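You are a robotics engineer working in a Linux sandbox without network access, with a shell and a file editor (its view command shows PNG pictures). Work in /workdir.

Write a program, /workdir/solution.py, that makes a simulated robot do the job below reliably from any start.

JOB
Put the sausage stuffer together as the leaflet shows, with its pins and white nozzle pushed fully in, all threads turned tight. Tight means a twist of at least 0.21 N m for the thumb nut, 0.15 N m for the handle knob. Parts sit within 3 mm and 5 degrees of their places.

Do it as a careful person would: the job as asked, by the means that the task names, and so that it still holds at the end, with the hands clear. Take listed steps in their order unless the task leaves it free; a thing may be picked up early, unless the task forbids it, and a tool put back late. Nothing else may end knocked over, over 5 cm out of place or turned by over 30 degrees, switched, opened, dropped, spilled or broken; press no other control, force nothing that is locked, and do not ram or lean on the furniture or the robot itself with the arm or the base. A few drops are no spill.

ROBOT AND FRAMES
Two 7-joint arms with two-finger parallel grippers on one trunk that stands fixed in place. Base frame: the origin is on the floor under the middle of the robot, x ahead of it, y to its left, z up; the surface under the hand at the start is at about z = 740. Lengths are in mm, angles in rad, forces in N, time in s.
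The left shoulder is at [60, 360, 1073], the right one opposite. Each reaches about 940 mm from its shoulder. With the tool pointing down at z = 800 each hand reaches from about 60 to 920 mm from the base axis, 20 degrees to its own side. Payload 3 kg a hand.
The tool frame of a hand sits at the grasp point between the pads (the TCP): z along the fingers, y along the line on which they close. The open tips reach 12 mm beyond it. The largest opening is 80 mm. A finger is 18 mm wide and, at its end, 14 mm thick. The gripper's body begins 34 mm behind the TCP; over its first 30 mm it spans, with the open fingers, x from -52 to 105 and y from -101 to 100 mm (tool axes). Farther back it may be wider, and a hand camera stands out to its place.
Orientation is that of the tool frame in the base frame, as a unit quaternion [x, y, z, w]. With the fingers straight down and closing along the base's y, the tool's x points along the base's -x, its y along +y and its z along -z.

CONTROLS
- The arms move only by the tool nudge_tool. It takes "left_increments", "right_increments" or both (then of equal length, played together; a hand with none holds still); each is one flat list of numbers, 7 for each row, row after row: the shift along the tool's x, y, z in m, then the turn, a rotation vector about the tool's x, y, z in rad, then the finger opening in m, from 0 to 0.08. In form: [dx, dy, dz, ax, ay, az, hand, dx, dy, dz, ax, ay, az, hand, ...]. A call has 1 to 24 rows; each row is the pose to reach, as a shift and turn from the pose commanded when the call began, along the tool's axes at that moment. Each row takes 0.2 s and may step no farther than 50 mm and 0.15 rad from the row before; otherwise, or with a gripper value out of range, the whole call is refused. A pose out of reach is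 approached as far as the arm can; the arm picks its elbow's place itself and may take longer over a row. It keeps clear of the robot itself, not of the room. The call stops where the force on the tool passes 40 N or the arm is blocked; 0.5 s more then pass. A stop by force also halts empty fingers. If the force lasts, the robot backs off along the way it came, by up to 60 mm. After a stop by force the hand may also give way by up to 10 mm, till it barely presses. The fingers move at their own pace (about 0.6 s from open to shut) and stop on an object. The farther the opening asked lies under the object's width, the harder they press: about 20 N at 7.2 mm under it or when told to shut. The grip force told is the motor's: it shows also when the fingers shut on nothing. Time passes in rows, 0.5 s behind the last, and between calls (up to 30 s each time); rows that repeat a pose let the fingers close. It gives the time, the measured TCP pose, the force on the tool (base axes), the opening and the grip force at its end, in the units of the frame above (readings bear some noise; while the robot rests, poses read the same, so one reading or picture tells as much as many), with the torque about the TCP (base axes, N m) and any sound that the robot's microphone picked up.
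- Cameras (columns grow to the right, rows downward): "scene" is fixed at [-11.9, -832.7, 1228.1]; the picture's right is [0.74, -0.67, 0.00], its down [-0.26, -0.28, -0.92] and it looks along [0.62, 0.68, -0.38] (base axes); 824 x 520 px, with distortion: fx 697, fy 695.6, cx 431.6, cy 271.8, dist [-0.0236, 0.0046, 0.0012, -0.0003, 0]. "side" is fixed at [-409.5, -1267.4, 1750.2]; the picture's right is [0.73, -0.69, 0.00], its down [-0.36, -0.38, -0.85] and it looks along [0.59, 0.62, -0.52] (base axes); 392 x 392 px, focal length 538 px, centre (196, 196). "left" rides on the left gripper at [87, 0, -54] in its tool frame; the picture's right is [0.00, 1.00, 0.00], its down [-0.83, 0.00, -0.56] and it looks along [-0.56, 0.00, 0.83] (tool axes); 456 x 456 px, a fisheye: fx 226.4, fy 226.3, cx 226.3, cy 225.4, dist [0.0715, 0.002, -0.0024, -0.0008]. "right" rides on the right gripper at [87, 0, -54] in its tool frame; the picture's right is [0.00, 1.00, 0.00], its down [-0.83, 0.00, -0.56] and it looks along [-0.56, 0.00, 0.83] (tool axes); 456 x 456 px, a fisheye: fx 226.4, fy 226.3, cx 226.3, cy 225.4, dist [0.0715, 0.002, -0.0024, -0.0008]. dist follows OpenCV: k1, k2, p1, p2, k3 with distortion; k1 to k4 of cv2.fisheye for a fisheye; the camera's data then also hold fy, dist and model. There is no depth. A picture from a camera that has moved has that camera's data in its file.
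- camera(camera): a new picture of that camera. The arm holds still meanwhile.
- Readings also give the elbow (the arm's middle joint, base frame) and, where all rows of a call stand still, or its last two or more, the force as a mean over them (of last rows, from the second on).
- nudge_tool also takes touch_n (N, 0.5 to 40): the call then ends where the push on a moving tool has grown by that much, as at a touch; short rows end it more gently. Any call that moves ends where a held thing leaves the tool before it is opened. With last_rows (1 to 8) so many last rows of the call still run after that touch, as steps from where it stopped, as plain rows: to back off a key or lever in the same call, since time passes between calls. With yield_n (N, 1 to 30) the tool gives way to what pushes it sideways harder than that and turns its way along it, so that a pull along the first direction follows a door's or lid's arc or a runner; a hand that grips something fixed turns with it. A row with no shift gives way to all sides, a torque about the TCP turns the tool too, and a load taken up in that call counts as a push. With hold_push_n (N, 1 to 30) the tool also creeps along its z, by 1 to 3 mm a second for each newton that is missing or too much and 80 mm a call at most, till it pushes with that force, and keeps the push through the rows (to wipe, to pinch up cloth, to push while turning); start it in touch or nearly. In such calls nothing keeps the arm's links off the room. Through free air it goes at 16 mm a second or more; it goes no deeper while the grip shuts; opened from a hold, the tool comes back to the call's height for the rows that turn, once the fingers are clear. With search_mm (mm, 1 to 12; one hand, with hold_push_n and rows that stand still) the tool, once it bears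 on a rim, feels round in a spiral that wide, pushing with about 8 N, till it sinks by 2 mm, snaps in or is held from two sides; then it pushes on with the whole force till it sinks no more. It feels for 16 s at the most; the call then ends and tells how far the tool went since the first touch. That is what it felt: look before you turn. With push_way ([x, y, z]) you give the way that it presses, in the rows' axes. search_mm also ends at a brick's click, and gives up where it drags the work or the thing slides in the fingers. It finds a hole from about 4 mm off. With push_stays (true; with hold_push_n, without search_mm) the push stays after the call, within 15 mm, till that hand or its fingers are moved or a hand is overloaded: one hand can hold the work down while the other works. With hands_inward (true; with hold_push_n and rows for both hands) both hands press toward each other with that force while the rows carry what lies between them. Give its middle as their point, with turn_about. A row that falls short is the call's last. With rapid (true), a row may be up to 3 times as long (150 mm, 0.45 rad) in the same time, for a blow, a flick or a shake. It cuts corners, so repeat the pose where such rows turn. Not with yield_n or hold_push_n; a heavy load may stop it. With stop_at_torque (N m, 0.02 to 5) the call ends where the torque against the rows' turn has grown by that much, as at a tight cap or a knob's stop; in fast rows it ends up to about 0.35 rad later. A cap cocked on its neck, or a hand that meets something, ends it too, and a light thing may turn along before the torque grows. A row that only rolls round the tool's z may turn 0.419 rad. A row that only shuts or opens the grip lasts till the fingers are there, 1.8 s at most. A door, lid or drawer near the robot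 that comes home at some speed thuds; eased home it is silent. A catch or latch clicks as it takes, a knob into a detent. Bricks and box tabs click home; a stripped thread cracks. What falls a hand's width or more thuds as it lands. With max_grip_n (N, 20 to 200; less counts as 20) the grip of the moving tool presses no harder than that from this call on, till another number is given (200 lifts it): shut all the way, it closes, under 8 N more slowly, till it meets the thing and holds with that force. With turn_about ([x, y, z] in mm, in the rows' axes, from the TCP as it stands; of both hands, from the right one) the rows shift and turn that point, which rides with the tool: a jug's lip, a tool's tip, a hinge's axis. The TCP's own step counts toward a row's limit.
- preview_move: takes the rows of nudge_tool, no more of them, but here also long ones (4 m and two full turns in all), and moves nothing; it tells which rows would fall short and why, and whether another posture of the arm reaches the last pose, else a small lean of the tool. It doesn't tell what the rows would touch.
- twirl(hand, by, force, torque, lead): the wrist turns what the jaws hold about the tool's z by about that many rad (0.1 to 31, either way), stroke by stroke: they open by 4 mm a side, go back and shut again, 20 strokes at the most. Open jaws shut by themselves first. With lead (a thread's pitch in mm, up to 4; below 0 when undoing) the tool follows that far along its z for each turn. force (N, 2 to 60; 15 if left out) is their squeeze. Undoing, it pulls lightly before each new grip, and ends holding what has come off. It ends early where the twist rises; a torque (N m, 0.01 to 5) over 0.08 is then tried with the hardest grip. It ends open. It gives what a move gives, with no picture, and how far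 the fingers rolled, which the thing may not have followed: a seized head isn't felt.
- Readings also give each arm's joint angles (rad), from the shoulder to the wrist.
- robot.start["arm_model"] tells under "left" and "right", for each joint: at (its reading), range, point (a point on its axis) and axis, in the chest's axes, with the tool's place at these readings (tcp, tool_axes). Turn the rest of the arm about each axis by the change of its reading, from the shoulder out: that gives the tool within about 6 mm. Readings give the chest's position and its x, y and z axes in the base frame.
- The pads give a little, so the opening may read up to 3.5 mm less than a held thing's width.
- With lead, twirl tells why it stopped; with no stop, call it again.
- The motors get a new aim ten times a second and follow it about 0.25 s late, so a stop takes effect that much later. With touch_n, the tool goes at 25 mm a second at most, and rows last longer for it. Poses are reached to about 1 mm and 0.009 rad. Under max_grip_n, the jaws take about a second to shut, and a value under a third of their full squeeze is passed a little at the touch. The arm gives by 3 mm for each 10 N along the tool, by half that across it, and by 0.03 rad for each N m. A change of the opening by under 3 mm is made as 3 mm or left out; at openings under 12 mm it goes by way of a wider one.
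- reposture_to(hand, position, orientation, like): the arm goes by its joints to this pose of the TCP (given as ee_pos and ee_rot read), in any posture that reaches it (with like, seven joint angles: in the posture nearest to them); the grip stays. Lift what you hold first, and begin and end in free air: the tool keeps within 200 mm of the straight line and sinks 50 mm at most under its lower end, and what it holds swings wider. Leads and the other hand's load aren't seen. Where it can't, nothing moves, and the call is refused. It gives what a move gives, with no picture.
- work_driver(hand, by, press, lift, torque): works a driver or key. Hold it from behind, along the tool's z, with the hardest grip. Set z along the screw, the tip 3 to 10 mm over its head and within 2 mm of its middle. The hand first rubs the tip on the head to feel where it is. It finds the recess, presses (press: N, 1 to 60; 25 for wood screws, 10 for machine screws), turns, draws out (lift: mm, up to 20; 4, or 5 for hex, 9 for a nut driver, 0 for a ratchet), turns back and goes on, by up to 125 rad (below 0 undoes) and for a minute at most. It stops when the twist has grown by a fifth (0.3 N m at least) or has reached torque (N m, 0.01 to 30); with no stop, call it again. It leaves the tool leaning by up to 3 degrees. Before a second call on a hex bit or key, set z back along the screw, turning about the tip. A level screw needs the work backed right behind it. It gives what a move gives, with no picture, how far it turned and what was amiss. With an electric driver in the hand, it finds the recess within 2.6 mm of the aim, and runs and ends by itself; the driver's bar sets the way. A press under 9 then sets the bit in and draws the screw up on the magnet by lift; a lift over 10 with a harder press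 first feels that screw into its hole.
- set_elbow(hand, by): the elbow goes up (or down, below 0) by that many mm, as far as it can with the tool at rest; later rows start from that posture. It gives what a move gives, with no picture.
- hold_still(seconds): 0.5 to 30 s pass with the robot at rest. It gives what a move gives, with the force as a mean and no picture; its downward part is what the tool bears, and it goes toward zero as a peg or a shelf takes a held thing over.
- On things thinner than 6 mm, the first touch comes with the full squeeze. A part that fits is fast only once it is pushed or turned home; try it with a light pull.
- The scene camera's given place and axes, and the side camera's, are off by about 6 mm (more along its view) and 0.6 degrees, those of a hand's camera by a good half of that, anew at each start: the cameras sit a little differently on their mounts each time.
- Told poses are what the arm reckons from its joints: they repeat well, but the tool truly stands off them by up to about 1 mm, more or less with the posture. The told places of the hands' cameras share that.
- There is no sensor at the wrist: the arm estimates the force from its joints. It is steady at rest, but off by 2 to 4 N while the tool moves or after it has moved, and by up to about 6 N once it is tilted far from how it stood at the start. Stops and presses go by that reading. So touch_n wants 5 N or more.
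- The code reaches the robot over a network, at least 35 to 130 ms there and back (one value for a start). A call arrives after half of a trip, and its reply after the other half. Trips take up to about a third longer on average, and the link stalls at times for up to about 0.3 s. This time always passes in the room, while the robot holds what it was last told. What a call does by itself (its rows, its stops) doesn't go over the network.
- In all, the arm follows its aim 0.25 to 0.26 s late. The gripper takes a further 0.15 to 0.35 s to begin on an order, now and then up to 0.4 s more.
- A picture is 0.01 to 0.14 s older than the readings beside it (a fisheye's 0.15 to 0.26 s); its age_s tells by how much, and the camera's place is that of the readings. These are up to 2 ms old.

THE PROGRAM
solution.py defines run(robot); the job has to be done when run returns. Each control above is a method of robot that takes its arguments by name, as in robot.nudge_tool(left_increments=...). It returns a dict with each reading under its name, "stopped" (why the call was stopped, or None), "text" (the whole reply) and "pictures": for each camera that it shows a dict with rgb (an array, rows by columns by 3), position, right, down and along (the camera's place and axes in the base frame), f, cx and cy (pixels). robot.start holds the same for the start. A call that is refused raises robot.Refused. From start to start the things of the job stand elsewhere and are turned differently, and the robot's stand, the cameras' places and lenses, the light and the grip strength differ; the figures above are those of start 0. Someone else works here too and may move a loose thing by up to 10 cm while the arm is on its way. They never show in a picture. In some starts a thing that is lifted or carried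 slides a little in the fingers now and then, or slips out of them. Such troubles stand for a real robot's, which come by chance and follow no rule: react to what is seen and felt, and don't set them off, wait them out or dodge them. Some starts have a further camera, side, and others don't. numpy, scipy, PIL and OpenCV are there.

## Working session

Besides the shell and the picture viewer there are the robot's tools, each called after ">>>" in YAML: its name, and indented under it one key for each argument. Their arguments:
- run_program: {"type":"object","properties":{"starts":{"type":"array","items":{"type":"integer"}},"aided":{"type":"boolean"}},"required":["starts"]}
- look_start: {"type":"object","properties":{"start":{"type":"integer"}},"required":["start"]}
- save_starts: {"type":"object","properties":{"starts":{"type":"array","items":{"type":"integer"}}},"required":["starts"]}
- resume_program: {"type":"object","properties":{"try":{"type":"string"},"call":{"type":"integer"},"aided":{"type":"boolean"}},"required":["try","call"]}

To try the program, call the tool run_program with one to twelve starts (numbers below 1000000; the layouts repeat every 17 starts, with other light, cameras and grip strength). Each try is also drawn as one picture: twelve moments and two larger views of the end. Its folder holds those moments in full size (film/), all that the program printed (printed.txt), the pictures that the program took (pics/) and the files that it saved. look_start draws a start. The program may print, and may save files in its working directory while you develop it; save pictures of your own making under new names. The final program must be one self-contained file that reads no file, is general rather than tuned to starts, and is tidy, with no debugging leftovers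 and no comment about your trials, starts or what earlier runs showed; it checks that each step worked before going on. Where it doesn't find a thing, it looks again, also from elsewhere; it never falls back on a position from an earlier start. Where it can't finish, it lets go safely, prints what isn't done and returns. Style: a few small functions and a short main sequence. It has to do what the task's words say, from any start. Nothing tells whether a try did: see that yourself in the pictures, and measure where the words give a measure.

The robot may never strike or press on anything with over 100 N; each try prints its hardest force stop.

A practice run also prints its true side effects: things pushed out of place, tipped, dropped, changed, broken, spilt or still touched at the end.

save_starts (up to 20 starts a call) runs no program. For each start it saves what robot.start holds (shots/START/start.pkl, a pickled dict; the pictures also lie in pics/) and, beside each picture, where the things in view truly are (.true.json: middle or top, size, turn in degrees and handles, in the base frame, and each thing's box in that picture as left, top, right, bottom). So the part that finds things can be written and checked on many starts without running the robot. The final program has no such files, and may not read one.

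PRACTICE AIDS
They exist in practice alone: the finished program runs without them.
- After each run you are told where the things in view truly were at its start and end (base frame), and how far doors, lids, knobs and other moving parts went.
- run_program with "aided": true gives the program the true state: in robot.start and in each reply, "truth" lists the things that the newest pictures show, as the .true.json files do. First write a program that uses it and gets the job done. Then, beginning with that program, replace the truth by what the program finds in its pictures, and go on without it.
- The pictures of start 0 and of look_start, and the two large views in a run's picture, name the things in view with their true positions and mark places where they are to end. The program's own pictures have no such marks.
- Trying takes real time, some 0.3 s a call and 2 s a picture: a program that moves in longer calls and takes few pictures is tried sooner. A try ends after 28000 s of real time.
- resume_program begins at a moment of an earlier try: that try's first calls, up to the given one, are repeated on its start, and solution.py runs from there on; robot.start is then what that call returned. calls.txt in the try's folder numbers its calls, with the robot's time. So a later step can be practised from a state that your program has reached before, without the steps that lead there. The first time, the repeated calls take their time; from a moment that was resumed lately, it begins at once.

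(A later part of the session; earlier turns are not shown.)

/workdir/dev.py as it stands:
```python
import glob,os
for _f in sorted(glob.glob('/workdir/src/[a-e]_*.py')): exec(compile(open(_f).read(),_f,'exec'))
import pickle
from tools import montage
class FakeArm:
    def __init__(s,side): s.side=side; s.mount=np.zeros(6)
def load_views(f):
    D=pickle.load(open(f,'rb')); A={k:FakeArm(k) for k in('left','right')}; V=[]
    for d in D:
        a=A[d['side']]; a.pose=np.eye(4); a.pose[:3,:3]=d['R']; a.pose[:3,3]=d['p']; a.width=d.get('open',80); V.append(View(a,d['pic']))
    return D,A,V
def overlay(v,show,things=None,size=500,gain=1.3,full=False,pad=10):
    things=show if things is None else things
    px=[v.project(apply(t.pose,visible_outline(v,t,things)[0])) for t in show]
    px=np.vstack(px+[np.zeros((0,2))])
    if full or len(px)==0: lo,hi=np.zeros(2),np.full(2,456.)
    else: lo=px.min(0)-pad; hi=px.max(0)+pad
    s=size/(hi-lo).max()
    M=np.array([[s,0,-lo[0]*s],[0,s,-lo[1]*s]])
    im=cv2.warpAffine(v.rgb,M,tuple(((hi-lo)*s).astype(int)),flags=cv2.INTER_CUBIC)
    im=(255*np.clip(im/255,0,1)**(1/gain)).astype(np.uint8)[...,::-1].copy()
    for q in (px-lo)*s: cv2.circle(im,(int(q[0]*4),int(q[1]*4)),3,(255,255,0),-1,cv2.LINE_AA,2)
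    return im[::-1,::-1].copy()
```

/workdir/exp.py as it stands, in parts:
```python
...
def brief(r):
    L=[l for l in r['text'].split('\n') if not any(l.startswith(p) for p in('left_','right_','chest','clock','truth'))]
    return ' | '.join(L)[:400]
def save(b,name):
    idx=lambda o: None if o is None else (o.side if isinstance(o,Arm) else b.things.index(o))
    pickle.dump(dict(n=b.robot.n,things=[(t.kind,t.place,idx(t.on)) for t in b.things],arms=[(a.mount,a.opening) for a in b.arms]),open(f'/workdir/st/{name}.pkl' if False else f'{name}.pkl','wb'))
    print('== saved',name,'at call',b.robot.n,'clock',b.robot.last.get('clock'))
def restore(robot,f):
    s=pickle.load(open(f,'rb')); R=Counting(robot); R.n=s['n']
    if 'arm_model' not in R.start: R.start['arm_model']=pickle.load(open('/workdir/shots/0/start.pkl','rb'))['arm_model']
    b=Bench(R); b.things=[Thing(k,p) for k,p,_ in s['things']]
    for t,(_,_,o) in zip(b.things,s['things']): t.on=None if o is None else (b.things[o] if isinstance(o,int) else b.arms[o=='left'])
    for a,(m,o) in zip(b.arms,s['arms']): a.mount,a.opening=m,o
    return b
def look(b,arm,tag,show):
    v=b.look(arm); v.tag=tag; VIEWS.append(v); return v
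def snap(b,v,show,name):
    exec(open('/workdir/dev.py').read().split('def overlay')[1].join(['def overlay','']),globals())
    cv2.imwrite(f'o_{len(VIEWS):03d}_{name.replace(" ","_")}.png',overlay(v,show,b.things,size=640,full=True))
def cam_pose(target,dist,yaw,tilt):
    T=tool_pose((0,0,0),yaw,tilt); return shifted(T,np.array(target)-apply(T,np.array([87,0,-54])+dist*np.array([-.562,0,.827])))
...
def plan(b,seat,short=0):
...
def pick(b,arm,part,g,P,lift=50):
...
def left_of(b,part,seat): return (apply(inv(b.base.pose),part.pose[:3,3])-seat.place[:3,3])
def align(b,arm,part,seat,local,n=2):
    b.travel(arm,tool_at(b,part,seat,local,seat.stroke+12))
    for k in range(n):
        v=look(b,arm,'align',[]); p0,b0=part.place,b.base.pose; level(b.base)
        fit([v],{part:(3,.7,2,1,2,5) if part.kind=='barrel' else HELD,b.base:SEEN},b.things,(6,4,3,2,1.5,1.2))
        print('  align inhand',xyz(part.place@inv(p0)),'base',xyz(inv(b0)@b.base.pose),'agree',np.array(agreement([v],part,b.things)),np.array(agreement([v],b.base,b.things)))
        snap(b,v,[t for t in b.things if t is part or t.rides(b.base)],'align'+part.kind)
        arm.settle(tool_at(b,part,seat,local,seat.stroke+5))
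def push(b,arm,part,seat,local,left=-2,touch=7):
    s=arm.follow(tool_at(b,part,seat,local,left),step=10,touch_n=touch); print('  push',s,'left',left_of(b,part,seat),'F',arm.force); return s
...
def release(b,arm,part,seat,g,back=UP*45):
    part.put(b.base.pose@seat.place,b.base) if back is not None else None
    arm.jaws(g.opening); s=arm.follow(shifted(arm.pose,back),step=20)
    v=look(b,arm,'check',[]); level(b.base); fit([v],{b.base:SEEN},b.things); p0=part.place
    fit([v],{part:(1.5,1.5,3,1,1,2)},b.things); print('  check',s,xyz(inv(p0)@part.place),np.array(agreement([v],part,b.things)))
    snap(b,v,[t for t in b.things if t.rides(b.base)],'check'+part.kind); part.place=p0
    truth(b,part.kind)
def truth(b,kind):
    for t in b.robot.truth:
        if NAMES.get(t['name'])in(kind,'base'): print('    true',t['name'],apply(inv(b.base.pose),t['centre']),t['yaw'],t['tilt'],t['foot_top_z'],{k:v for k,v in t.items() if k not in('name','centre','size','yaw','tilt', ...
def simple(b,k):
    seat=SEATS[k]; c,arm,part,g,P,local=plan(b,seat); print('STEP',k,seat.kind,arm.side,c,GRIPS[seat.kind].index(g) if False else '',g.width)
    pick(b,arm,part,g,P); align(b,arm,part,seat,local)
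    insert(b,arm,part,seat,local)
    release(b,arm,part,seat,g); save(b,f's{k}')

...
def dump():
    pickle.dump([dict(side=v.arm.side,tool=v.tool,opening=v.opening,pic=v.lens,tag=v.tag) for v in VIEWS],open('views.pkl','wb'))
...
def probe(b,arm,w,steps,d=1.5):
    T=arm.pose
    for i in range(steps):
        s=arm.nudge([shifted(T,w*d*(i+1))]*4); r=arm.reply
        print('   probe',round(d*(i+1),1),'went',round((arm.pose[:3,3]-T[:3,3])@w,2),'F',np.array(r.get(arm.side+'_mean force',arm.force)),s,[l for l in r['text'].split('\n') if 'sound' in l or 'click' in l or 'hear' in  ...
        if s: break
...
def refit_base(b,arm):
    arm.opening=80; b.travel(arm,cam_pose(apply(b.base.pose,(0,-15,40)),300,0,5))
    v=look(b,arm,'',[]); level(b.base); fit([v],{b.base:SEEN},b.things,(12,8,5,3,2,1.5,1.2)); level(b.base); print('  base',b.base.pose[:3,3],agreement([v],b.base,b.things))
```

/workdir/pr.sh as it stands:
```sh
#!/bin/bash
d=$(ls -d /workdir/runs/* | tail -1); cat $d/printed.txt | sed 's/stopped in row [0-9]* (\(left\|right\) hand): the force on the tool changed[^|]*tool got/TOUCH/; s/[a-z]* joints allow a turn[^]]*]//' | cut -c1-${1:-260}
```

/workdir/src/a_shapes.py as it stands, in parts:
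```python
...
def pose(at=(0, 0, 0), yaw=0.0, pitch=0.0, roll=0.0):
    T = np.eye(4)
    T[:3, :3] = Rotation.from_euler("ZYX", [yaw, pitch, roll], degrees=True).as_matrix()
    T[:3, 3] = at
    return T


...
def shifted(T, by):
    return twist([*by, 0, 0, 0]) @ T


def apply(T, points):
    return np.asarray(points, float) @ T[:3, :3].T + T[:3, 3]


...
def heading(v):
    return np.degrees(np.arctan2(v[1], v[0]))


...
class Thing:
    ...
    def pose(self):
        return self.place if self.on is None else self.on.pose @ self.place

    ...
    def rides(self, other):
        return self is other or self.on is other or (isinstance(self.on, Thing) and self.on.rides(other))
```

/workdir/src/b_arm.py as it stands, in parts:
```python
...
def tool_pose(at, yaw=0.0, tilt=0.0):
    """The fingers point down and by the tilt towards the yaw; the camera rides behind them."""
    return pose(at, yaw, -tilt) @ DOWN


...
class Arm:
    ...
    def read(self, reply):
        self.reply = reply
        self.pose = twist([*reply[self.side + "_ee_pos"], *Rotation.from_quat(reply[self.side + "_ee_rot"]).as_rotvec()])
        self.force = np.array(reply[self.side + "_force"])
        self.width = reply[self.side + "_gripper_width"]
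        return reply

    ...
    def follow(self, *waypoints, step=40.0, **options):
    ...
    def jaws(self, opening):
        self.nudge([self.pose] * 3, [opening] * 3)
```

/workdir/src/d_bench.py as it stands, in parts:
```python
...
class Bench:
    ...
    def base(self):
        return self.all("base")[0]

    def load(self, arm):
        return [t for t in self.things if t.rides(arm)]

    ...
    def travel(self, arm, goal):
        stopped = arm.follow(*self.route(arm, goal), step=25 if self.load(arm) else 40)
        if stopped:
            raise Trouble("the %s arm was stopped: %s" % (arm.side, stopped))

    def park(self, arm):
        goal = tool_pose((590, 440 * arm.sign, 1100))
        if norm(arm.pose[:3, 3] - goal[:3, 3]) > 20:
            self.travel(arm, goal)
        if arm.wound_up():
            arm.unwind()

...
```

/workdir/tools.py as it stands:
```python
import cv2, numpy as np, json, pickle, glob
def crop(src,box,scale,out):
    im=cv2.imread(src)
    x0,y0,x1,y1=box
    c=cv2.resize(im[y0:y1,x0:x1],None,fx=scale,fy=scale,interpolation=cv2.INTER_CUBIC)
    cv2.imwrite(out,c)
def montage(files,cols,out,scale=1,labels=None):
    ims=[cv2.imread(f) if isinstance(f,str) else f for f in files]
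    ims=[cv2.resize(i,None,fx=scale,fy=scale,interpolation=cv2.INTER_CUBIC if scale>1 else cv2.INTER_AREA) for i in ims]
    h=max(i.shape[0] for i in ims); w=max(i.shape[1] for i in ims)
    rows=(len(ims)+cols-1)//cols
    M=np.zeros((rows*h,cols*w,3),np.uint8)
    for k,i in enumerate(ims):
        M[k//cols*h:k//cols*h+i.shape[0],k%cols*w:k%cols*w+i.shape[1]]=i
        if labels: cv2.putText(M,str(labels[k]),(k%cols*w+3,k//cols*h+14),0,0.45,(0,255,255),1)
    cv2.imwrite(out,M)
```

View /workdir/v/m.png

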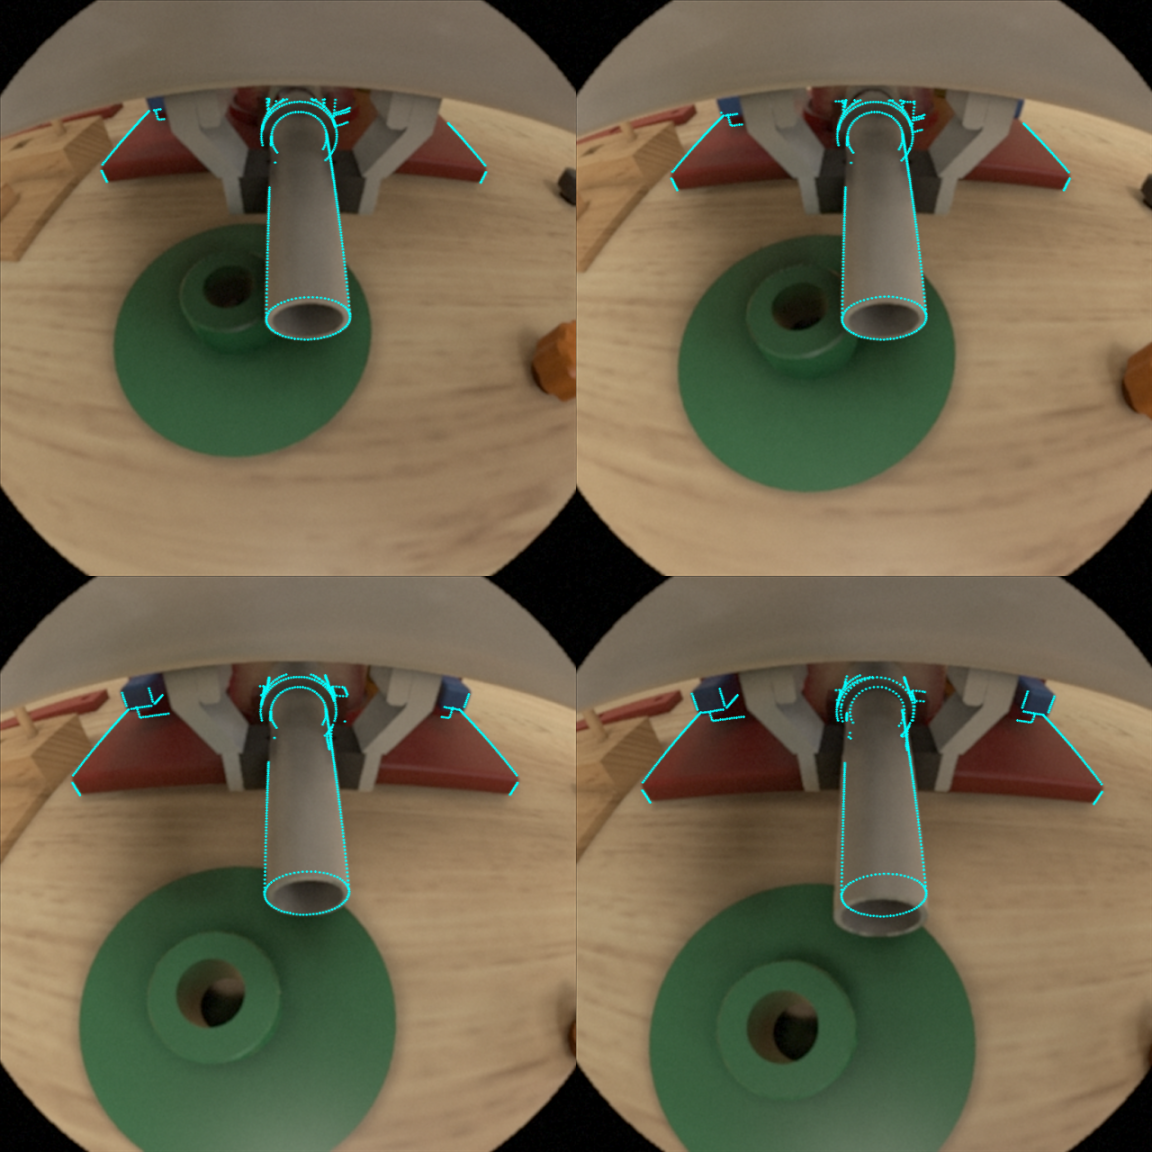

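```bash
cd /workdir && cat > solution.py <<'E'
exec(open('/workdir/exp.py').read())
def run(robot):
    b=restore(robot,'/workdir/runs/019_start16/wn2.pkl'); R,L=b.arms
    try:
        arm=R; arm.read(b.robot.hold_still(seconds=0.5)); seat=SEATS[6]; part=b.load(arm)[0]
        w=b.base.pose[:3,:3]@seat.way
        probe(b,arm,w,6,1.0)
        v=look(b,arm,'',[]); truth(b,'white nozzle')
        s=arm.follow(shifted(arm.pose,-w*10),step=10,touch_n=10); print(s,left_of(b,part,seat),arm.force)
        v=look(b,arm,'',[]); truth(b,'white nozzle')
        g=GRIPS['white nozzle'][0]
        release(b,arm,part,seat,g); save(b,'s6')
        b.travel(arm,cam_pose(apply(b.base.pose,(0,-70,40)),170,60,-5)); v=look(b,arm,'',[]); snap(b,v,[t for t in b.things if t.rides(b.base)],'side'); truth(b,'white nozzle')
        simple(b,7)
        simple(b,8)
        simple(b,9)
    finally: dump()
E
```

```text
(no output)
```

>>> resume_program:
  try: "019_start16"
  call: 324
  aided: true

```text
start 16: the program ran to its end; ended at 581 s after 101 calls; force stops 0; side effects: none; picture: runs/020_start16/film.png
truly, at the start (base frame, mm): stuffer base middle [641.0, -36.0, 768.0], turned -91.0 degrees; column middle [620.0, 245.0, 834.0], turned -95.0 degrees; lock pin middle [531.0, -205.0, 748.0], turned 172.0 degrees; column middle [616.0, 190.0, 834.0], turned -95.0 degrees; lock pin middle [659.0, -223.0, 748.0], turned -116.0 degrees; stuffer barrel middle [746.0, -371.0, 797.0], turned -173.0 degrees; wide nozzle middle [547.0, 203.0, 770.0], turned -76.0 degrees; plunger middle [464.0, -474.0, 850.0], turned -43.0 degrees; barrel cover middle [476.0, -19.0, 754.0], turned 178.0 degrees; cross bar middle [718.0, 263.0, 746.0], turned 94.0 degrees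; plunger handle middle [445.0, 218.0, 748.0], turned 180.0 degrees; narrow nozzle middle [611.0, 138.0, 827.0], turned -95.0 degrees; thumb nut middle [592.0, -260.0, 751.0], turned -159.0 degrees; thumb nut middle [449.0, 145.0, 751.0], turned 111.0 degrees; handle knob middle [455.0, -146.0, 752.0], turned 165.0 degrees; parts holder middle [579.0, 198.0, 767.0], turned -95.0 degrees
truly, at the end (base frame, mm): stuffer base middle [652.0, -35.0, 768.0], turned -88.0 degrees; column middle [659.0, -123.0, 844.0], turned -88.0 degrees; lock pin middle [648.0, -123.0, 780.0], turned -88.0 degrees; column middle [654.0, 53.0, 844.0], turned -88.0 degrees; lock pin middle [642.0, 53.0, 780.0], turned -88.0 degrees; stuffer barrel middle [641.0, -35.0, 813.0], turned -88.0 degrees; wide nozzle middle [549.0, -40.0, 777.0], turned -64.0 degrees; plunger middle [655.0, -35.0, 870.0], turned -39.0 degrees; barrel cover middle [656.0, -34.0, 878.0], turned -133.0 degrees; cross bar middle [656.0, -35.0, 912.0], turned 92.0 degrees; plunger handle middle [445.0, 218.0, 748.0], turned 180.0 degrees; narrow nozzle middle [708.0, -99.0, 813.0], turned -178.0 degrees; thumb nut middle [592.0, -260.0, 751.0], turned -159.0 degrees; thumb nut middle [449.0, 145.0, 751.0], turned 111.0 degrees; handle knob middle [455.0, -146.0, 752.0], turned 165.0 degrees; leaflet middle [912.0, 35.0, 873.0], turned -90.0 degrees
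.6 -2.   0.1]
  check None [-0.09  0.29 -0.23  0.05 -0.15 -0.  ] [  0.69 164.  ]
    true stuffer base [ 0.05 -5.97 27.99] -88.0 0 [740.0, 796.0] {}
    true plunger [  0.28  -0.26 130.01] -43.0 0 [760.0, 980.0] {}
== saved s7 at call 370 clock None
STEP 8 cover right 9.447268674696145  30
   posture dev 278 miss 0.8 right [477. -19. 818.] elbow [ 240. -204. 1296.] model [  17.  -64. 1206.] q [ 0.61  0.57  0.32  2.07 -1.2   1.18 -0.53] roll 27
 pick cover right moved [-1.21 -1.46  0.    0.    0.    0.17] agree (np.float64(0.7136376387484599), 260)
  down None [-0.75  0.16 -0.27 -0.06  0.14 -0.18]
  width 28.5 26.0 F [ 0.  -1.9  0.5] [-0.49  0.15 -0.12 -0.06  0.14 -0.18]
  lifted None 28.5 F [-1.2 -0.9 -1.8] M [0.08, 0.23, 0.03]
   posture dev 169 miss 0.6 right [ 658.  -35. 1020.] elbow [ 213. -295. 1354.] model [ 132. -152. 1315.] q [ 0.31  0.28  0.18  2.01 -1.49  0.38 -1.38] roll 94
  align inhand [-0.19 -0.36  0.43  0.05  0.08  0.06] base [ 0.22  0.52 -0.09  0.17  0.02  0.34] agree [  0.7 309. ] [ 0.89 25.  ]
  align inhand [-0.28 -0.15  0.    0.04  0.07  0.05] base [-0.52 -0.15  0.02 -0.    0.01 -0.14] agree [  0.69 311.  ] [ 0.91 27.  ]
  push stopped in row 13 (right hand): the force on the tool changed by as much as was asked; the commanded pose now lies on the row's line, as far along as the tool got left [-0.21 -0.61  0.54] F [-2.6 -3.2  0.8]
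  check None [-0.32 -0.53  0.02 -0.41  0.15  0.1 ] [  0.74 236.  ]
    true stuffer base [ 0.02 -6.19 27.29] -88.0 0 [740.0, 796.0] {}
    true barrel cover [ -0.89  -2.06 137.29] -133.0 0 [864.0, 892.0] {}
== saved s8 at call 397 clock None
STEP 9 bar left 20.967524779150803  32
 pick bar left moved [ 0.92 -1.13  0.    0.    0.    0.61] agree (np.float64(0.8064656097886204), 469)
  down None [-0.62 -0.14 -0.   -0.49 -0.02 -0.18]
  width 31.8 26.0 F [ 0.7  1.7 -1. ] [-0.31 -0.21  0.3  -0.49  0.14 -0.01]
  lifted None 31.8 F [ 0.4  1.3 -2.4] M [-0.11, 0.03, 0.14]
  align inhand [-0.2  -0.82 -0.26  0.01 -0.11 -0.22] base [ 2.53 -3.23 -0.63 -0.05 -0.03  0.4 ] agree [  0.88 431.  ] [ 0.96 68.  ]
  align inhand [ 0.17  0.11  0.08 -0.01  0.01 -0.08] base [-0.72 -0.55 -0.13  0.01 -0.    0.34] agree [  0.86 432.  ] [ 0.76 63.  ]
  push None left [ 0.12  0.28 -0.03] F [-0.1  1.9  1.6]
  check None [ 0.93 -0.01 -0.32 -0.14  0.    0.03] [  0.84 390.  ]
    true stuffer base [-0.55 -2.18 27.7 ] -88.0 0 [740.0, 796.0] {}
    true cross bar [ -0.11   1.9  171.7 ] 92.0 0 [906.0, 918.0] {}
== saved s9 at call 425 clock None
```

```bash
cd /workdir && ./pr.sh | head -32; ls runs/020_start16/o_*; python -c "
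from tools import *
import glob
f=sorted(glob.glob('runs/020_start16/o_*.png'))
montage([x for x in f if 'side' in x or 'check' in x or 'align' in x][:9],3,'v/m.png',0.7)"
```

```text
   probe 1.0 went 0.39 F [-0.31 -2.89  2.31] None []
   probe 2.0 went 2.69 F [-1.85 -1.7   1.15] None []
   probe 3.0 went 2.59 F [-1.87 -1.25  1.28] None []
   probe 4.0 went 4.43 F [-1.06  0.66  1.65] None []
   probe 5.0 went 5.0 F [-1.07  0.32  1.04] None []
   probe 6.0 went 5.8 F [-1.1  -0.76  1.29] None []
    true stuffer base [ 0.74 -6.17 27.91] -88.0 0 [740.0, 796.0] {}
    true wide nozzle [   0.07 -110.21   37.91] 11.0 92 [762.0, 795.0] {}
TOUCH [-0.85 -0.13 -1.1 ] [-2.1 -1.7  0.6]
    true stuffer base [ 0.74 -6.17 27.91] -88.0 0 [740.0, 796.0] {}
    true wide nozzle [   0.24 -105.21   37.91] 12.0 92 [762.0, 795.0] {}
  check None [-0.46 -1.24  0.45 -1.16 -0.    0.25] [  0.63 372.  ]
    true stuffer base [ 0.58 -6.15 27.98] -88.0 0 [740.0, 796.0] {}
    true wide nozzle [   0.28 -105.2    37.98] 19.0 92 [761.0, 795.0] {}
== saved s6 at call 340 clock None
    true stuffer base [ 0.58 -6.15 27.98] -88.0 0 [740.0, 796.0] {}
    true wide nozzle [  -0.65 -103.16   47.98] -107.0 89 [771.0, 804.0] {}
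STEP 7 plunger right 6.308458058307427  14
 pick plunger right moved [0.54 1.07 0.   0.   0.   0.  ] agree (np.float64(0.7811032241369011), 417)
  down None [-1.12 -0.07 -0.2  -0.28  0.23 -0.29]
  width 13.8 26.1 F [-1.  -1.8  1.7] [-1.11 -0.21 -0.1  -0.17  0.19 -0.29]
  lifted None 13.8 F [-0.2 -1.  -1.7] M [0.1, -0.07, 0.06]
  align inhand [-0.22  0.89  0.48  0.02 -0.46  0.  ] base [ 0.62 -1.03 -0.06 -0.04  0.08  0.12] agree [  0.74 561.  ] [  0.57 521.  ]
  align inhand [-0.15  0.03  0.07 -0.03  0.01 -0.  ] base [ 0.07 -0.08  0.09 -0.02  0.   -0.  ] agree [  0.73 561.  ] [  0.58 546.  ]
  push None left [ 0.19  2.08 -0.5 ] F [-0.6 -2.   0.1]
  check None [-0.09  0.29 -0.23  0.05 -0.15 -0.  ] [  0.69 164.  ]
    true stuffer base [ 0.05 -5.97 27.99] -88.0 0 [740.0, 796.0] {}
    true plunger [  0.28  -0.26 130.01] -43.0 0 [760.0, 980.0] {}
== saved s7 at call 370 clock None
STEP 8 cover right 9.447268674696145  30
   posture dev 278 miss 0.8 right [477. -19. 818.] elbow [ 240. -204. 1296.] model [  17.  -64. 1206.] q [ 0.61  0.57  0.32  2.07 -1.2   1.18 -0.53] roll 27
 pick cover right moved [-1.21 -1.46  0.    0.    0.    0.17] agree (np.float64(0.7136376387484599), 260)
runs/020_start16/o_003_checkwhite_nozzle.png
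runs/020_start16/o_004_side.png
runs/020_start16/o_005_pickplunger.png
runs/020_start16/o_006_alignplunger.png
runs/020_start16/o_007_alignplunger.png
runs/020_start16/o_008_checkplunger.png
runs/020_start16/o_009_pickcover.png
runs/020_start16/o_010_aligncover.png
runs/020_start16/o_011_aligncover.png
runs/020_start16/o_012_checkcover.png
runs/020_start16/o_013_pickbar.png
runs/020_start16/o_014_alignbar.png
runs/020_start16/o_015_alignbar.png
runs/020_start16/o_016_checkbar.png
```

View /workdir/v/m.png

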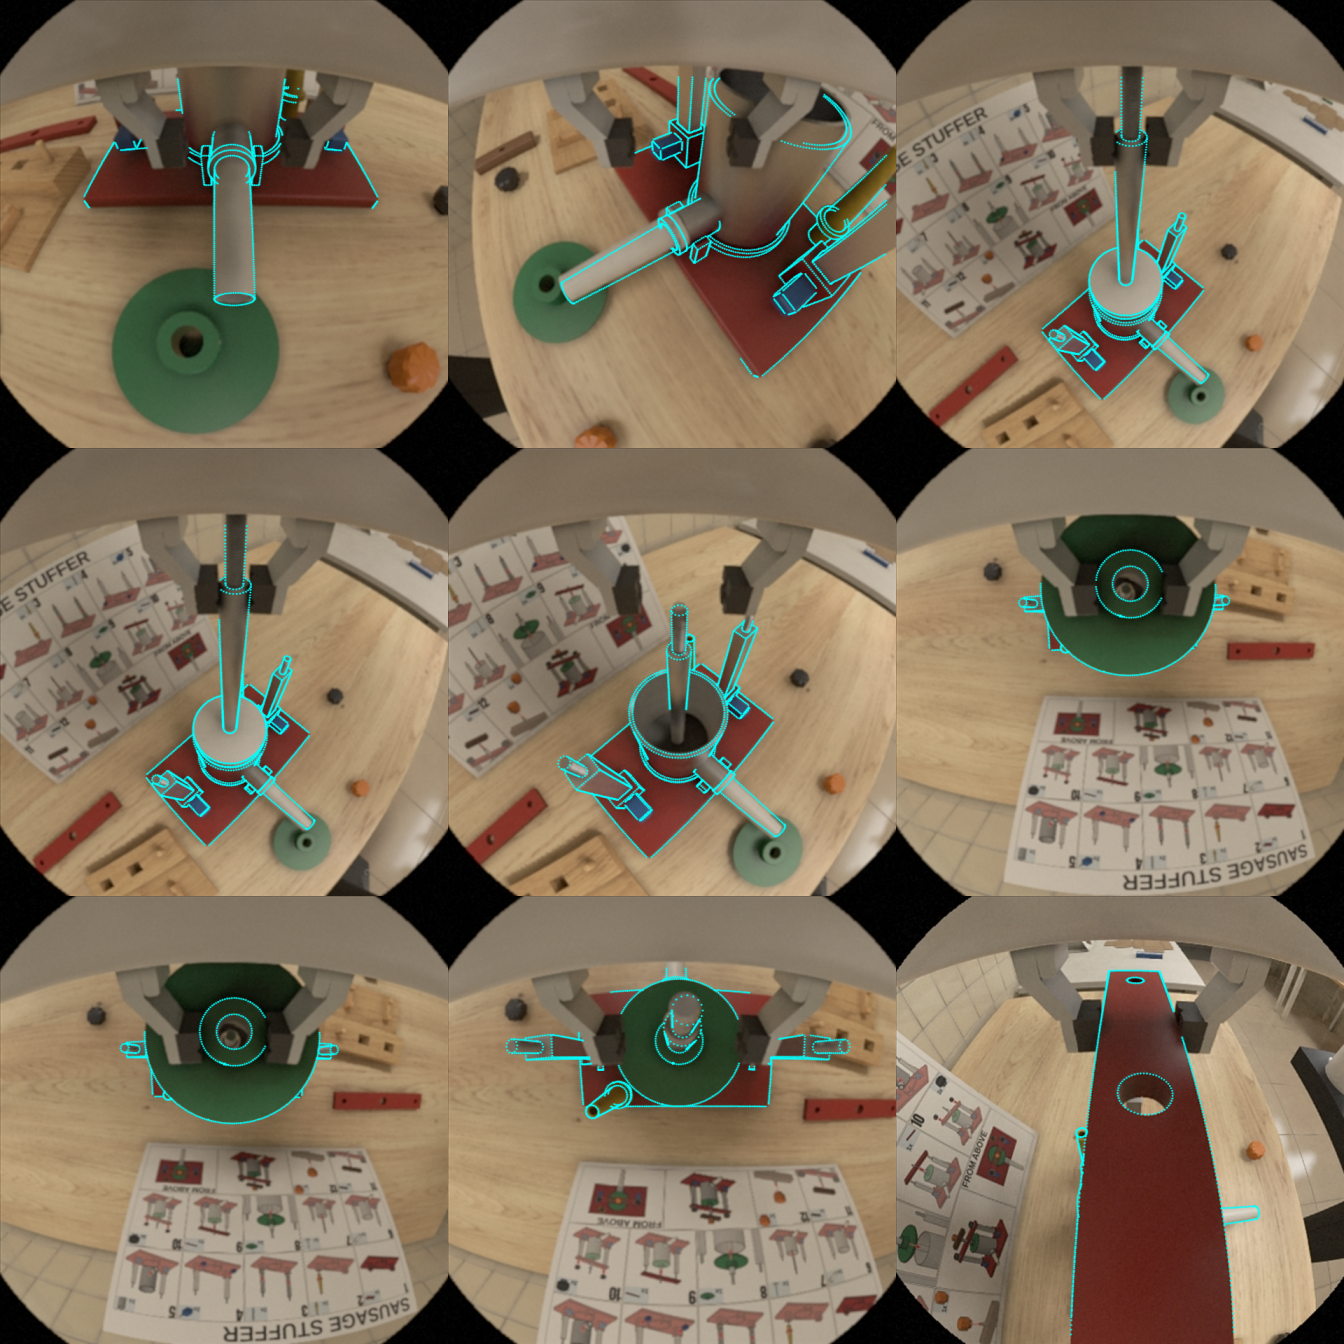

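```bash
cd /workdir && cat > solution.py <<'E'
exec(open('/workdir/exp.py').read())
def run(robot):
    b=restore(robot,'/workdir/runs/019_start16/wn2.pkl'); R,L=b.arms
    try:
        arm=R; arm.read(b.robot.hold_still(seconds=0.5)); seat=SEATS[6]; part=b.load(arm)[0]
        w=b.base.pose[:3,:3]@seat.way
        probe(b,arm,w,7,1.5)
        v=look(b,arm,'',[]); truth(b,'white nozzle'); truth(b,'barrel')
        s=arm.follow(shifted(arm.pose,-w*10),step=10,touch_n=15); print(s,left_of(b,part,seat),arm.force)
        v=look(b,arm,'',[]); truth(b,'white nozzle'); truth(b,'barrel')
        arm.jaws(44); arm.follow(shifted(arm.pose,UP*30+w*40))
        v=look(b,arm,'',[]); truth(b,'white nozzle'); truth(b,'barrel')
        arm.jaws(0)
        T=b.base.pose@tool_pose((0,-162-12-14,41),90,30)
        arm.follow(shifted(T,UP*30),T)
        s=arm.follow(shifted(T,-w*30),step=5,touch_n=6); print('  tip push',s,apply(inv(b.base.pose),arm.pose[:3,3]),arm.force,brief(arm.reply)); look(b,arm,'',[]); truth(b,'white nozzle'); truth(b,'barrel')
        probe(b,arm,-w,10,1); v=look(b,arm,'',[]); truth(b,'white nozzle'); truth(b,'barrel')
        arm.follow(shifted(arm.pose,w*20+UP*20)); v=look(b,arm,'',[]); truth(b,'white nozzle'); truth(b,'barrel')
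    finally: dump()
E
```

```text
(no output)
```

>>> resume_program:
  try: "019_start16"
  call: 334
  aided: true

```text
start 16: the program ran to its end; ended at 485 s after 37 calls; force stops 0; side effects: none; picture: runs/021_start16/film.png
truly, at the start (base frame, mm): stuffer base middle [641.0, -36.0, 768.0], turned -91.0 degrees; column middle [620.0, 245.0, 834.0], turned -95.0 degrees; lock pin middle [531.0, -205.0, 748.0], turned 172.0 degrees; column middle [616.0, 190.0, 834.0], turned -95.0 degrees; lock pin middle [659.0, -223.0, 748.0], turned -116.0 degrees; stuffer barrel middle [746.0, -371.0, 797.0], turned -173.0 degrees; wide nozzle middle [547.0, 203.0, 770.0], turned -76.0 degrees; plunger middle [464.0, -474.0, 850.0], turned -43.0 degrees; barrel cover middle [476.0, -19.0, 754.0], turned 178.0 degrees; cross bar middle [718.0, 263.0, 746.0], turned 94.0 degrees; plunger handle middle [445.0, 218.0, 748.0], turned 180.0 degrees; narrow nozzle middle [611.0, 138.0, 827.0], turned -95.0 degrees; thumb nut middle [592.0, -260.0, 751.0], turned -159.0 degrees; thumb nut middle [449.0, 145.0, 751.0], turned 111.0 degrees; handle knob middle [455.0, -146.0, 752.0], turned 165.0 degrees; parts holder middle [579.0, 198.0, 767.0], turned -95.0 degrees
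truly, at the end (base frame, mm): stuffer base middle [654.0, -35.0, 768.0], turned -88.0 degrees; column middle [661.0, -122.0, 844.0], turned -88.0 degrees; lock pin middle [650.0, -123.0, 780.0], turned -88.0 degrees; column middle [655.0, 53.0, 844.0], turned -88.0 degrees; lock pin middle [644.0, 53.0, 780.0], turned -88.0 degrees; stuffer barrel middle [644.0, -35.0, 813.0], turned -89.0 degrees; wide nozzle middle [554.0, -37.0, 778.0], turned 43.0 degrees; plunger middle [464.0, -474.0, 850.0], turned -43.0 degrees; barrel cover middle [491.0, -17.0, 754.0], turned 178.0 degrees; cross bar middle [718.0, 263.0, 746.0], turned 94.0 degrees; plunger handle middle [445.0, 218.0, 748.0], turned 180.0 degrees; narrow nozzle middle [710.0, -99.0, 813.0], turned -178.0 degrees; thumb nut middle [592.0, -260.0, 751.0], turned -159.0 degrees; thumb nut middle [449.0, 145.0, 751.0], turned 111.0 degrees; handle knob middle [455.0, -146.0, 752.0], turned 165.0 degrees; parts holder middle [578.0, 198.0, 767.0], turned -95.0 degrees
0, 796.0] {}
    true stuffer barrel [  0.4  -16.16  72.91] -89.0 0 [756.0, 871.0] {}
None [-1.54  6.49 -2.11] [-2.8 -3.1  2.4]
    true stuffer base [ 0.78 -5.17 27.91] -88.0 0 [740.0, 796.0] {}
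    true wide nozzle [  -0.76 -105.18   38.91] -11.0 91 [763.0, 795.0] {}
    true stuffer base [ 0.78 -5.17 27.91] -88.0 0 [740.0, 796.0] {}
    true stuffer barrel [  0.43 -15.16  72.91] -89.0 0 [756.0, 871.0] {}
    true stuffer base [ 0.78 -5.17 27.91] -88.0 0 [740.0, 796.0] {}
    true wide nozzle [  -0.76 -105.18   37.91] 37.0 92 [761.0, 796.0] {}
    true stuffer base [ 0.78 -5.17 27.91] -88.0 0 [740.0, 796.0] {}
    true stuffer barrel [  0.43 -15.16  72.91] -89.0 0 [756.0, 871.0] {}
  tip push stopped in row 5 (right hand): the force on the tool changed by as much as was asked; the commanded pose now lies on the row's line, as far along as the tool got [  -2.11 -174.67   42.91] [ 0.3 -2.2  2.9] right joints allow a turn about the tool's z of: [2.618, -6.109] | stopped in row 5 (right hand): the force on the tool changed by as much as was asked; the commanded pose now lies on the row's line, as far along as the tool got
    true stuffer base [ 0.78 -5.17 27.91] -88.0 0 [740.0, 796.0] {}
    true wide nozzle [  -0.72 -104.18   38.91] 81.0 90 [764.0, 795.0] {}
    true stuffer base [ 0.78 -5.17 27.91] -88.0 0 [740.0, 796.0] {}
    true stuffer barrel [  0.43 -15.16  72.91] -89.0 0 [756.0, 871.0] {}
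   probe 1 went 0.2 F [-3.14 -1.99 -0.13] None []
   probe 2 went 0.3 F [-6.04 -2.07 -0.94] None []
   probe 3 went 0.51 F [-15.67  -2.84   1.32] None []
   probe 4 went 0.61 F [-24.38  -2.03   1.75] None []
   probe 5 went 8.89 F [-14.94  -1.85   2.71] None []
   probe 6 went 8.89 F [-7.87 -1.2   2.76] None []
   probe 7 went 8.38 F [-4.26 -2.68  2.5 ] None []
   probe 8 went 7.62 F [-2.65 -1.9   1.79] None []
   probe 9 went 8.72 F [-6.94 -1.78  4.1 ] None []
   probe 10 went 8.92 F [-8.8  -1.43  3.98] None []
    true stuffer base [ 0.81 -4.17 27.91] -88.0 0 [740.0, 796.0] {}
    true wide nozzle [  -1.58 -100.14   50.91] 164.0 86 [772.0, 810.0] {}
    true stuffer base [ 0.81 -4.17 27.91] -88.0 0 [740.0, 796.0] {}
    true stuffer barrel [-0.35 -9.13 76.91] -89.0 4 [755.0, 879.0] {}
    true stuffer base [ 0.81 -4.17 27.91] -88.0 0 [740.0, 796.0] {}
    true wide nozzle [  -0.72 -104.18   37.91] 43.0 92 [760.0, 796.0] {}
    true stuffer base [ 0.81 -4.17 27.91] -88.0 0 [740.0, 796.0] {}
    true stuffer barrel [  0.47 -14.16  72.91] -89.0 0 [756.0, 871.0] {}
```

```bash
cd /workdir
cat > solution.py <<'E'
exec(open('/workdir/exp.py').read())
def run(robot):
    b=restore(robot,'/workdir/runs/020_start16/s9.pkl'); R,L=b.arms
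    try:
        b.robot.hold_still(seconds=0.5)
        b.park(L); refit_base(b,R)
        k=11; seat=SEATS[k]; c,arm,part,g,P,local=plan(b,seat,0); print('STEP',k,seat.kind,arm.side,c,heading(local[:,0]))
        pick(b,arm,part,g,P); align(b,arm,part,seat,local); truth(b,'nut'); save(b,'nut')
        push(b,arm,part,seat,local,-2)
        v=look(b,arm,'',[]); truth(b,'nut'); snap(b,v,[t for t in b.things if t is part or t.rides(b.base)],'touch'); save(b,'nut2')
        print(arm.reply['text'])
    finally: dump()
E
sed -i 's/arm.opening=80; b.travel(arm,cam_pose(apply(b.base.pose,(0,-15,40)),300,0,5))/arm.opening=80; b.travel(arm,cam_pose(apply(b.base.pose,(0,-15,40)),390,0,5))/' exp.py
```

```text
(no output)
```

>>> resume_program:
  try: "020_start16"
  call: 425
  aided: true

```text
start 16: the program ran to its end; ended at 623 s after 29 calls; force stops 0; side effects: stuff nut is still touched; picture: runs/022_start16/film.png
truly, at the start (base frame, mm): stuffer base middle [641.0, -36.0, 768.0], turned -91.0 degrees; column middle [620.0, 245.0, 834.0], turned -95.0 degrees; lock pin middle [531.0, -205.0, 748.0], turned 172.0 degrees; column middle [616.0, 190.0, 834.0], turned -95.0 degrees; lock pin middle [659.0, -223.0, 748.0], turned -116.0 degrees; stuffer barrel middle [746.0, -371.0, 797.0], turned -173.0 degrees; wide nozzle middle [547.0, 203.0, 770.0], turned -76.0 degrees; plunger middle [464.0, -474.0, 850.0], turned -43.0 degrees; barrel cover middle [476.0, -19.0, 754.0], turned 178.0 degrees; cross bar middle [718.0, 263.0, 746.0], turned 94.0 degrees; plunger handle middle [445.0, 218.0, 748.0], turned 180.0 degrees; narrow nozzle middle [611.0, 138.0, 827.0], turned -95.0 degrees; thumb nut middle [592.0, -260.0, 751.0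], turned -159.0 degrees; thumb nut middle [449.0, 145.0, 751.0], turned 111.0 degrees; handle knob middle [455.0, -146.0, 752.0], turned 165.0 degrees; parts holder middle [579.0, 198.0, 767.0], turned -95.0 degrees
truly, at the end (base frame, mm): stuffer base middle [652.0, -35.0, 768.0], turned -88.0 degrees; column middle [659.0, -122.0, 844.0], turned -88.0 degrees; lock pin middle [648.0, -123.0, 780.0], turned -88.0 degrees; column middle [654.0, 53.0, 844.0], turned -88.0 degrees; lock pin middle [642.0, 53.0, 780.0], turned -88.0 degrees; stuffer barrel middle [641.0, -35.0, 813.0], turned -88.0 degrees; wide nozzle middle [549.0, -39.0, 777.0], turned -64.0 degrees; plunger middle [655.0, -35.0, 870.0], turned -39.0 degrees; barrel cover middle [656.0, -34.0, 878.0], turned -133.0 degrees; cross bar middle [655.0, -35.0, 912.0], turned 92.0 degrees; plunger handle middle [445.0, 218.0, 748.0], turned 180.0 degrees; narrow nozzle middle [708.0, -99.0, 813.0], turned -178.0 degrees; thumb nut middle [659.0, -120.0, 942.0], turned -15.0 degrees; thumb nut middle [449.0, 145.0, 751.0], turned 111.0 degrees; handle knob middle [455.0, -146.0, 752.0], turned 165.0 degrees; leaflet middle [912.0, 35.0, 873.0], turned -90.0 degrees
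   posture dev 0 miss 2.1 left [ 588.  440. 1101.] elbow [ 121.  370. 1394.] model [ 121.  370. 1394.] q [-0.09 -0.07 -0.06  2.07 -0.    1.13 -0.15] roll 37
  base [657.54 -34.42 740.  ] (np.float64(0.45536922840620414), 489)
STEP 11 nut right 5.856475557982292 180.0
 pick nut right moved [ 0.04  0.21  0.    0.    0.   -0.  ] agree (np.float64(0.5006958091702235), 140)
  down None [ 0.35  0.39  0.7  -0.1   0.05 -0.1 ]
  width 30.8 26.1 F [-1.5 -0.5  0. ] [-0.06  0.09  0.8   0.2  -0.1   0.  ]
  lifted None 30.8 F [-1.6  0.2  0.2] M [0.02, -0.11, -0.05]
   posture dev 63 miss 0.5 right [ 660. -122.  960.] elbow [ 270. -345. 1323.] model [ 247. -287. 1332.] q [-0.14  0.47  0.59  1.8  -0.31  0.96 -1.03] roll 25
  align inhand [-0.45 -0.44 -0.21  0.03 -1.27  0.  ] base [-0.11 -0.38 -0.36  0.08  0.06  0.02] agree [  0.37 148.  ] [  0.57 476.  ]
  align inhand [ 0.87  0.27 -0.92  0.01  0.1   0.  ] base [-0.1   0.11  0.12  0.01 -0.03  0.04] agree [  0.42 150.  ] [  0.58 470.  ]
    true stuffer base [ 0.56 -5.24 28.25] -88.0 0 [740.0, 796.0] {}
    true thumb nut [ 86.68  -1.35 207.28] -14.0 1 [935.0, 958.0] {}
    true thumb nut [-187.27 -201.04   11.46] 111.0 0 [740.0, 762.0] {}
== saved nut at call 451 clock 620.2
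  push stopped in row 3 (right hand): the force on the tool changed by as much as was asked; the commanded pose now lies on the row's line, as far along as the tool got left [ 0.24  0.56 14.02] F [-0.1 -0.9  1.6]
    true stuffer base [ 0.56 -5.24 28.25] -88.0 0 [740.0, 796.0] {}
    true thumb nut [ 85.69  -1.32 202.28] -15.0 1 [930.0, 953.0] {}
    true thumb nut [-187.27 -201.04   11.46] 111.0 0 [740.0, 762.0] {}
== saved nut2 at call 454 clock None
clock: 622.6
left_ee_pos: [588.1, 439.4, 1100.9]
left_ee_rot: [-0.001, 1.0, 0.001, 0.003]
left_force: [-1.4, 0.8, -0.8]
left_mean force: [-1.37, 0.82, -0.75]
left_moment: [-0.02, -0.21, 0.05]
left_gripper_width: 55.8
left_gripper_force: 0.0
left_joint angles: [-0.093, -0.065, -0.056, 2.068, -0.005, 1.133, -0.145]
left_elbow: [121.1, 370.0, 1394.0]
right_ee_pos: [659.8, -121.5, 946.8]
right_ee_rot: [0.721, -0.693, 0.009, 0.006]
right_force: [0.8, -2.2, 1.0]
right_mean force: [0.03, -1.23, 1.82]
right_moment: [0.16, 0.03, -0.03]
right_gripper_width: 30.5
right_gripper_force: 25.7
right_joint angles: [-0.12, 0.494, 0.567, 1.803, -0.346, 0.946, -1.012]
right_elbow: [274.8, -342.0, 1317.9]
chest position: [-0.0, 0.2, 1073.1]
chest axes: [[1.0, 0.0, 0.0], [0.0, 1.0, 0.0], [0.0, 0.0, 1.0]]
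```

```bash
cd /workdir && python -c "
from tools import *
import glob
f=sorted(glob.glob('runs/022_start16/o_*.png'))
montage(f,2,'v/m.png',0.9)"
```

```text
(no output)
```

View /workdir/v/m.png

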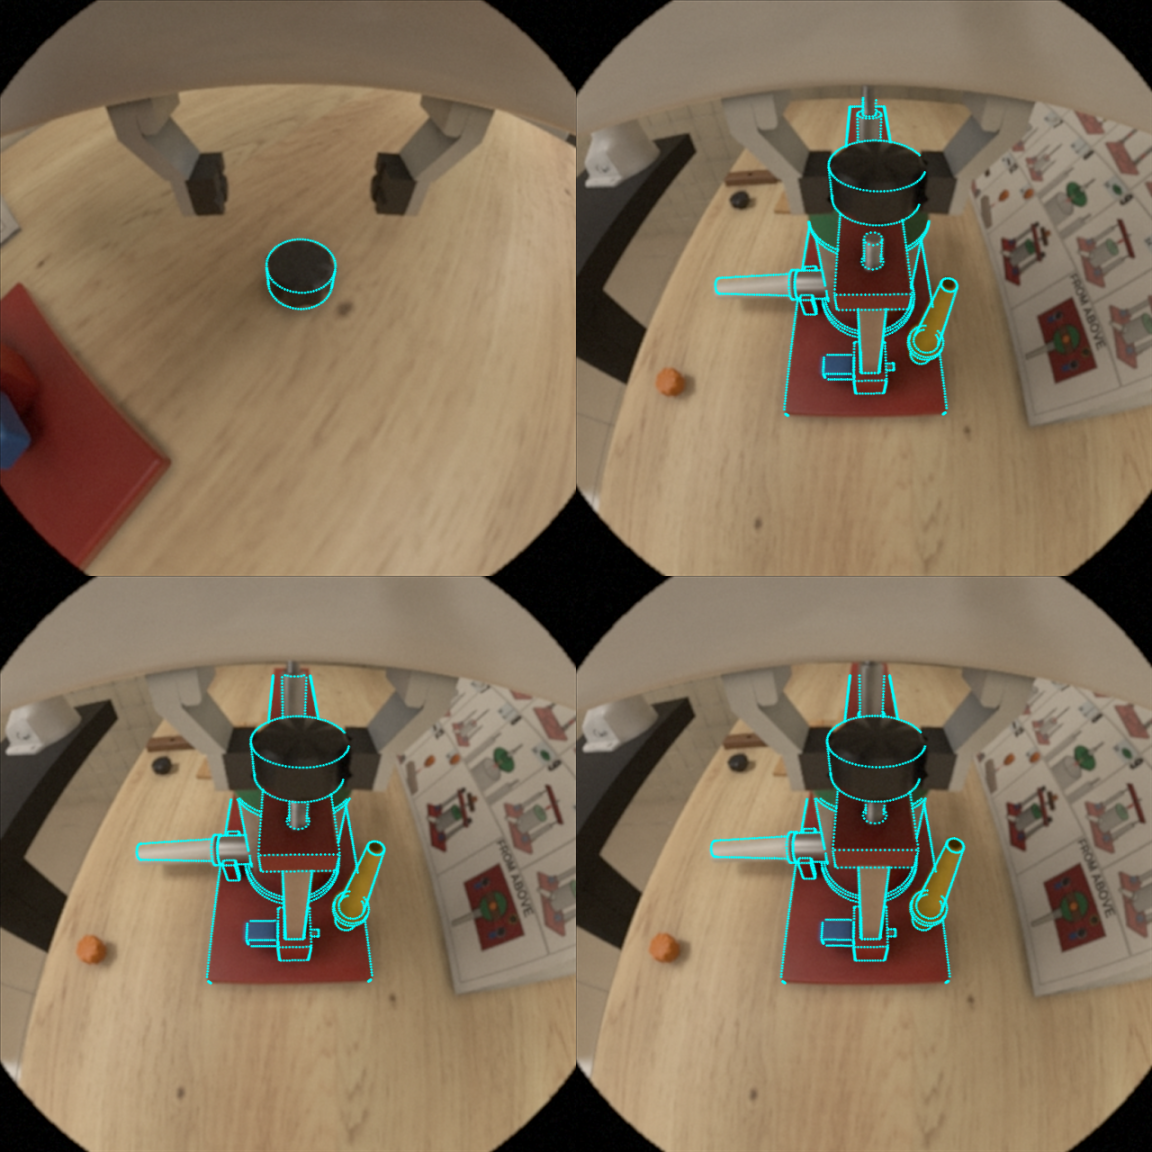

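```bash
cd /workdir && ls runs/022_start16/pics | head -20; python -c "
from tools import *
import glob
f=sorted(glob.glob('runs/022_start16/pics/*right.png'))
print(f)
def c(f,b,s):
    im=cv2.imread(f)[::-1,::-1]; x0,y0,x1,y1=b
    im=cv2.resize(im[y0:y1,x0:x1],None,fx=s,fy=s,interpolation=cv2.INTER_CUBIC)
    return (255*(im/255.)**(1/2.0)).astype(np.uint8)
montage([c(f[-4],(190,170,290,270),6),c(f[-3],(160,90,310,240),4),c(f[-2],(160,90,310,240),4),c(f[-1],(160,90,310,240),4)],2,'v/m.png',1)"
```

```text
484_left.json
484_left.png
489_right.json
489_right.png
493_right.json
493_right.png
503_right.json
503_right.png
508_right.json
508_right.png
514_right.json
514_right.png
['runs/022_start16/pics/489_right.png', 'runs/022_start16/pics/493_right.png', 'runs/022_start16/pics/503_right.png', 'runs/022_start16/pics/508_right.png', 'runs/022_start16/pics/514_right.png']
```

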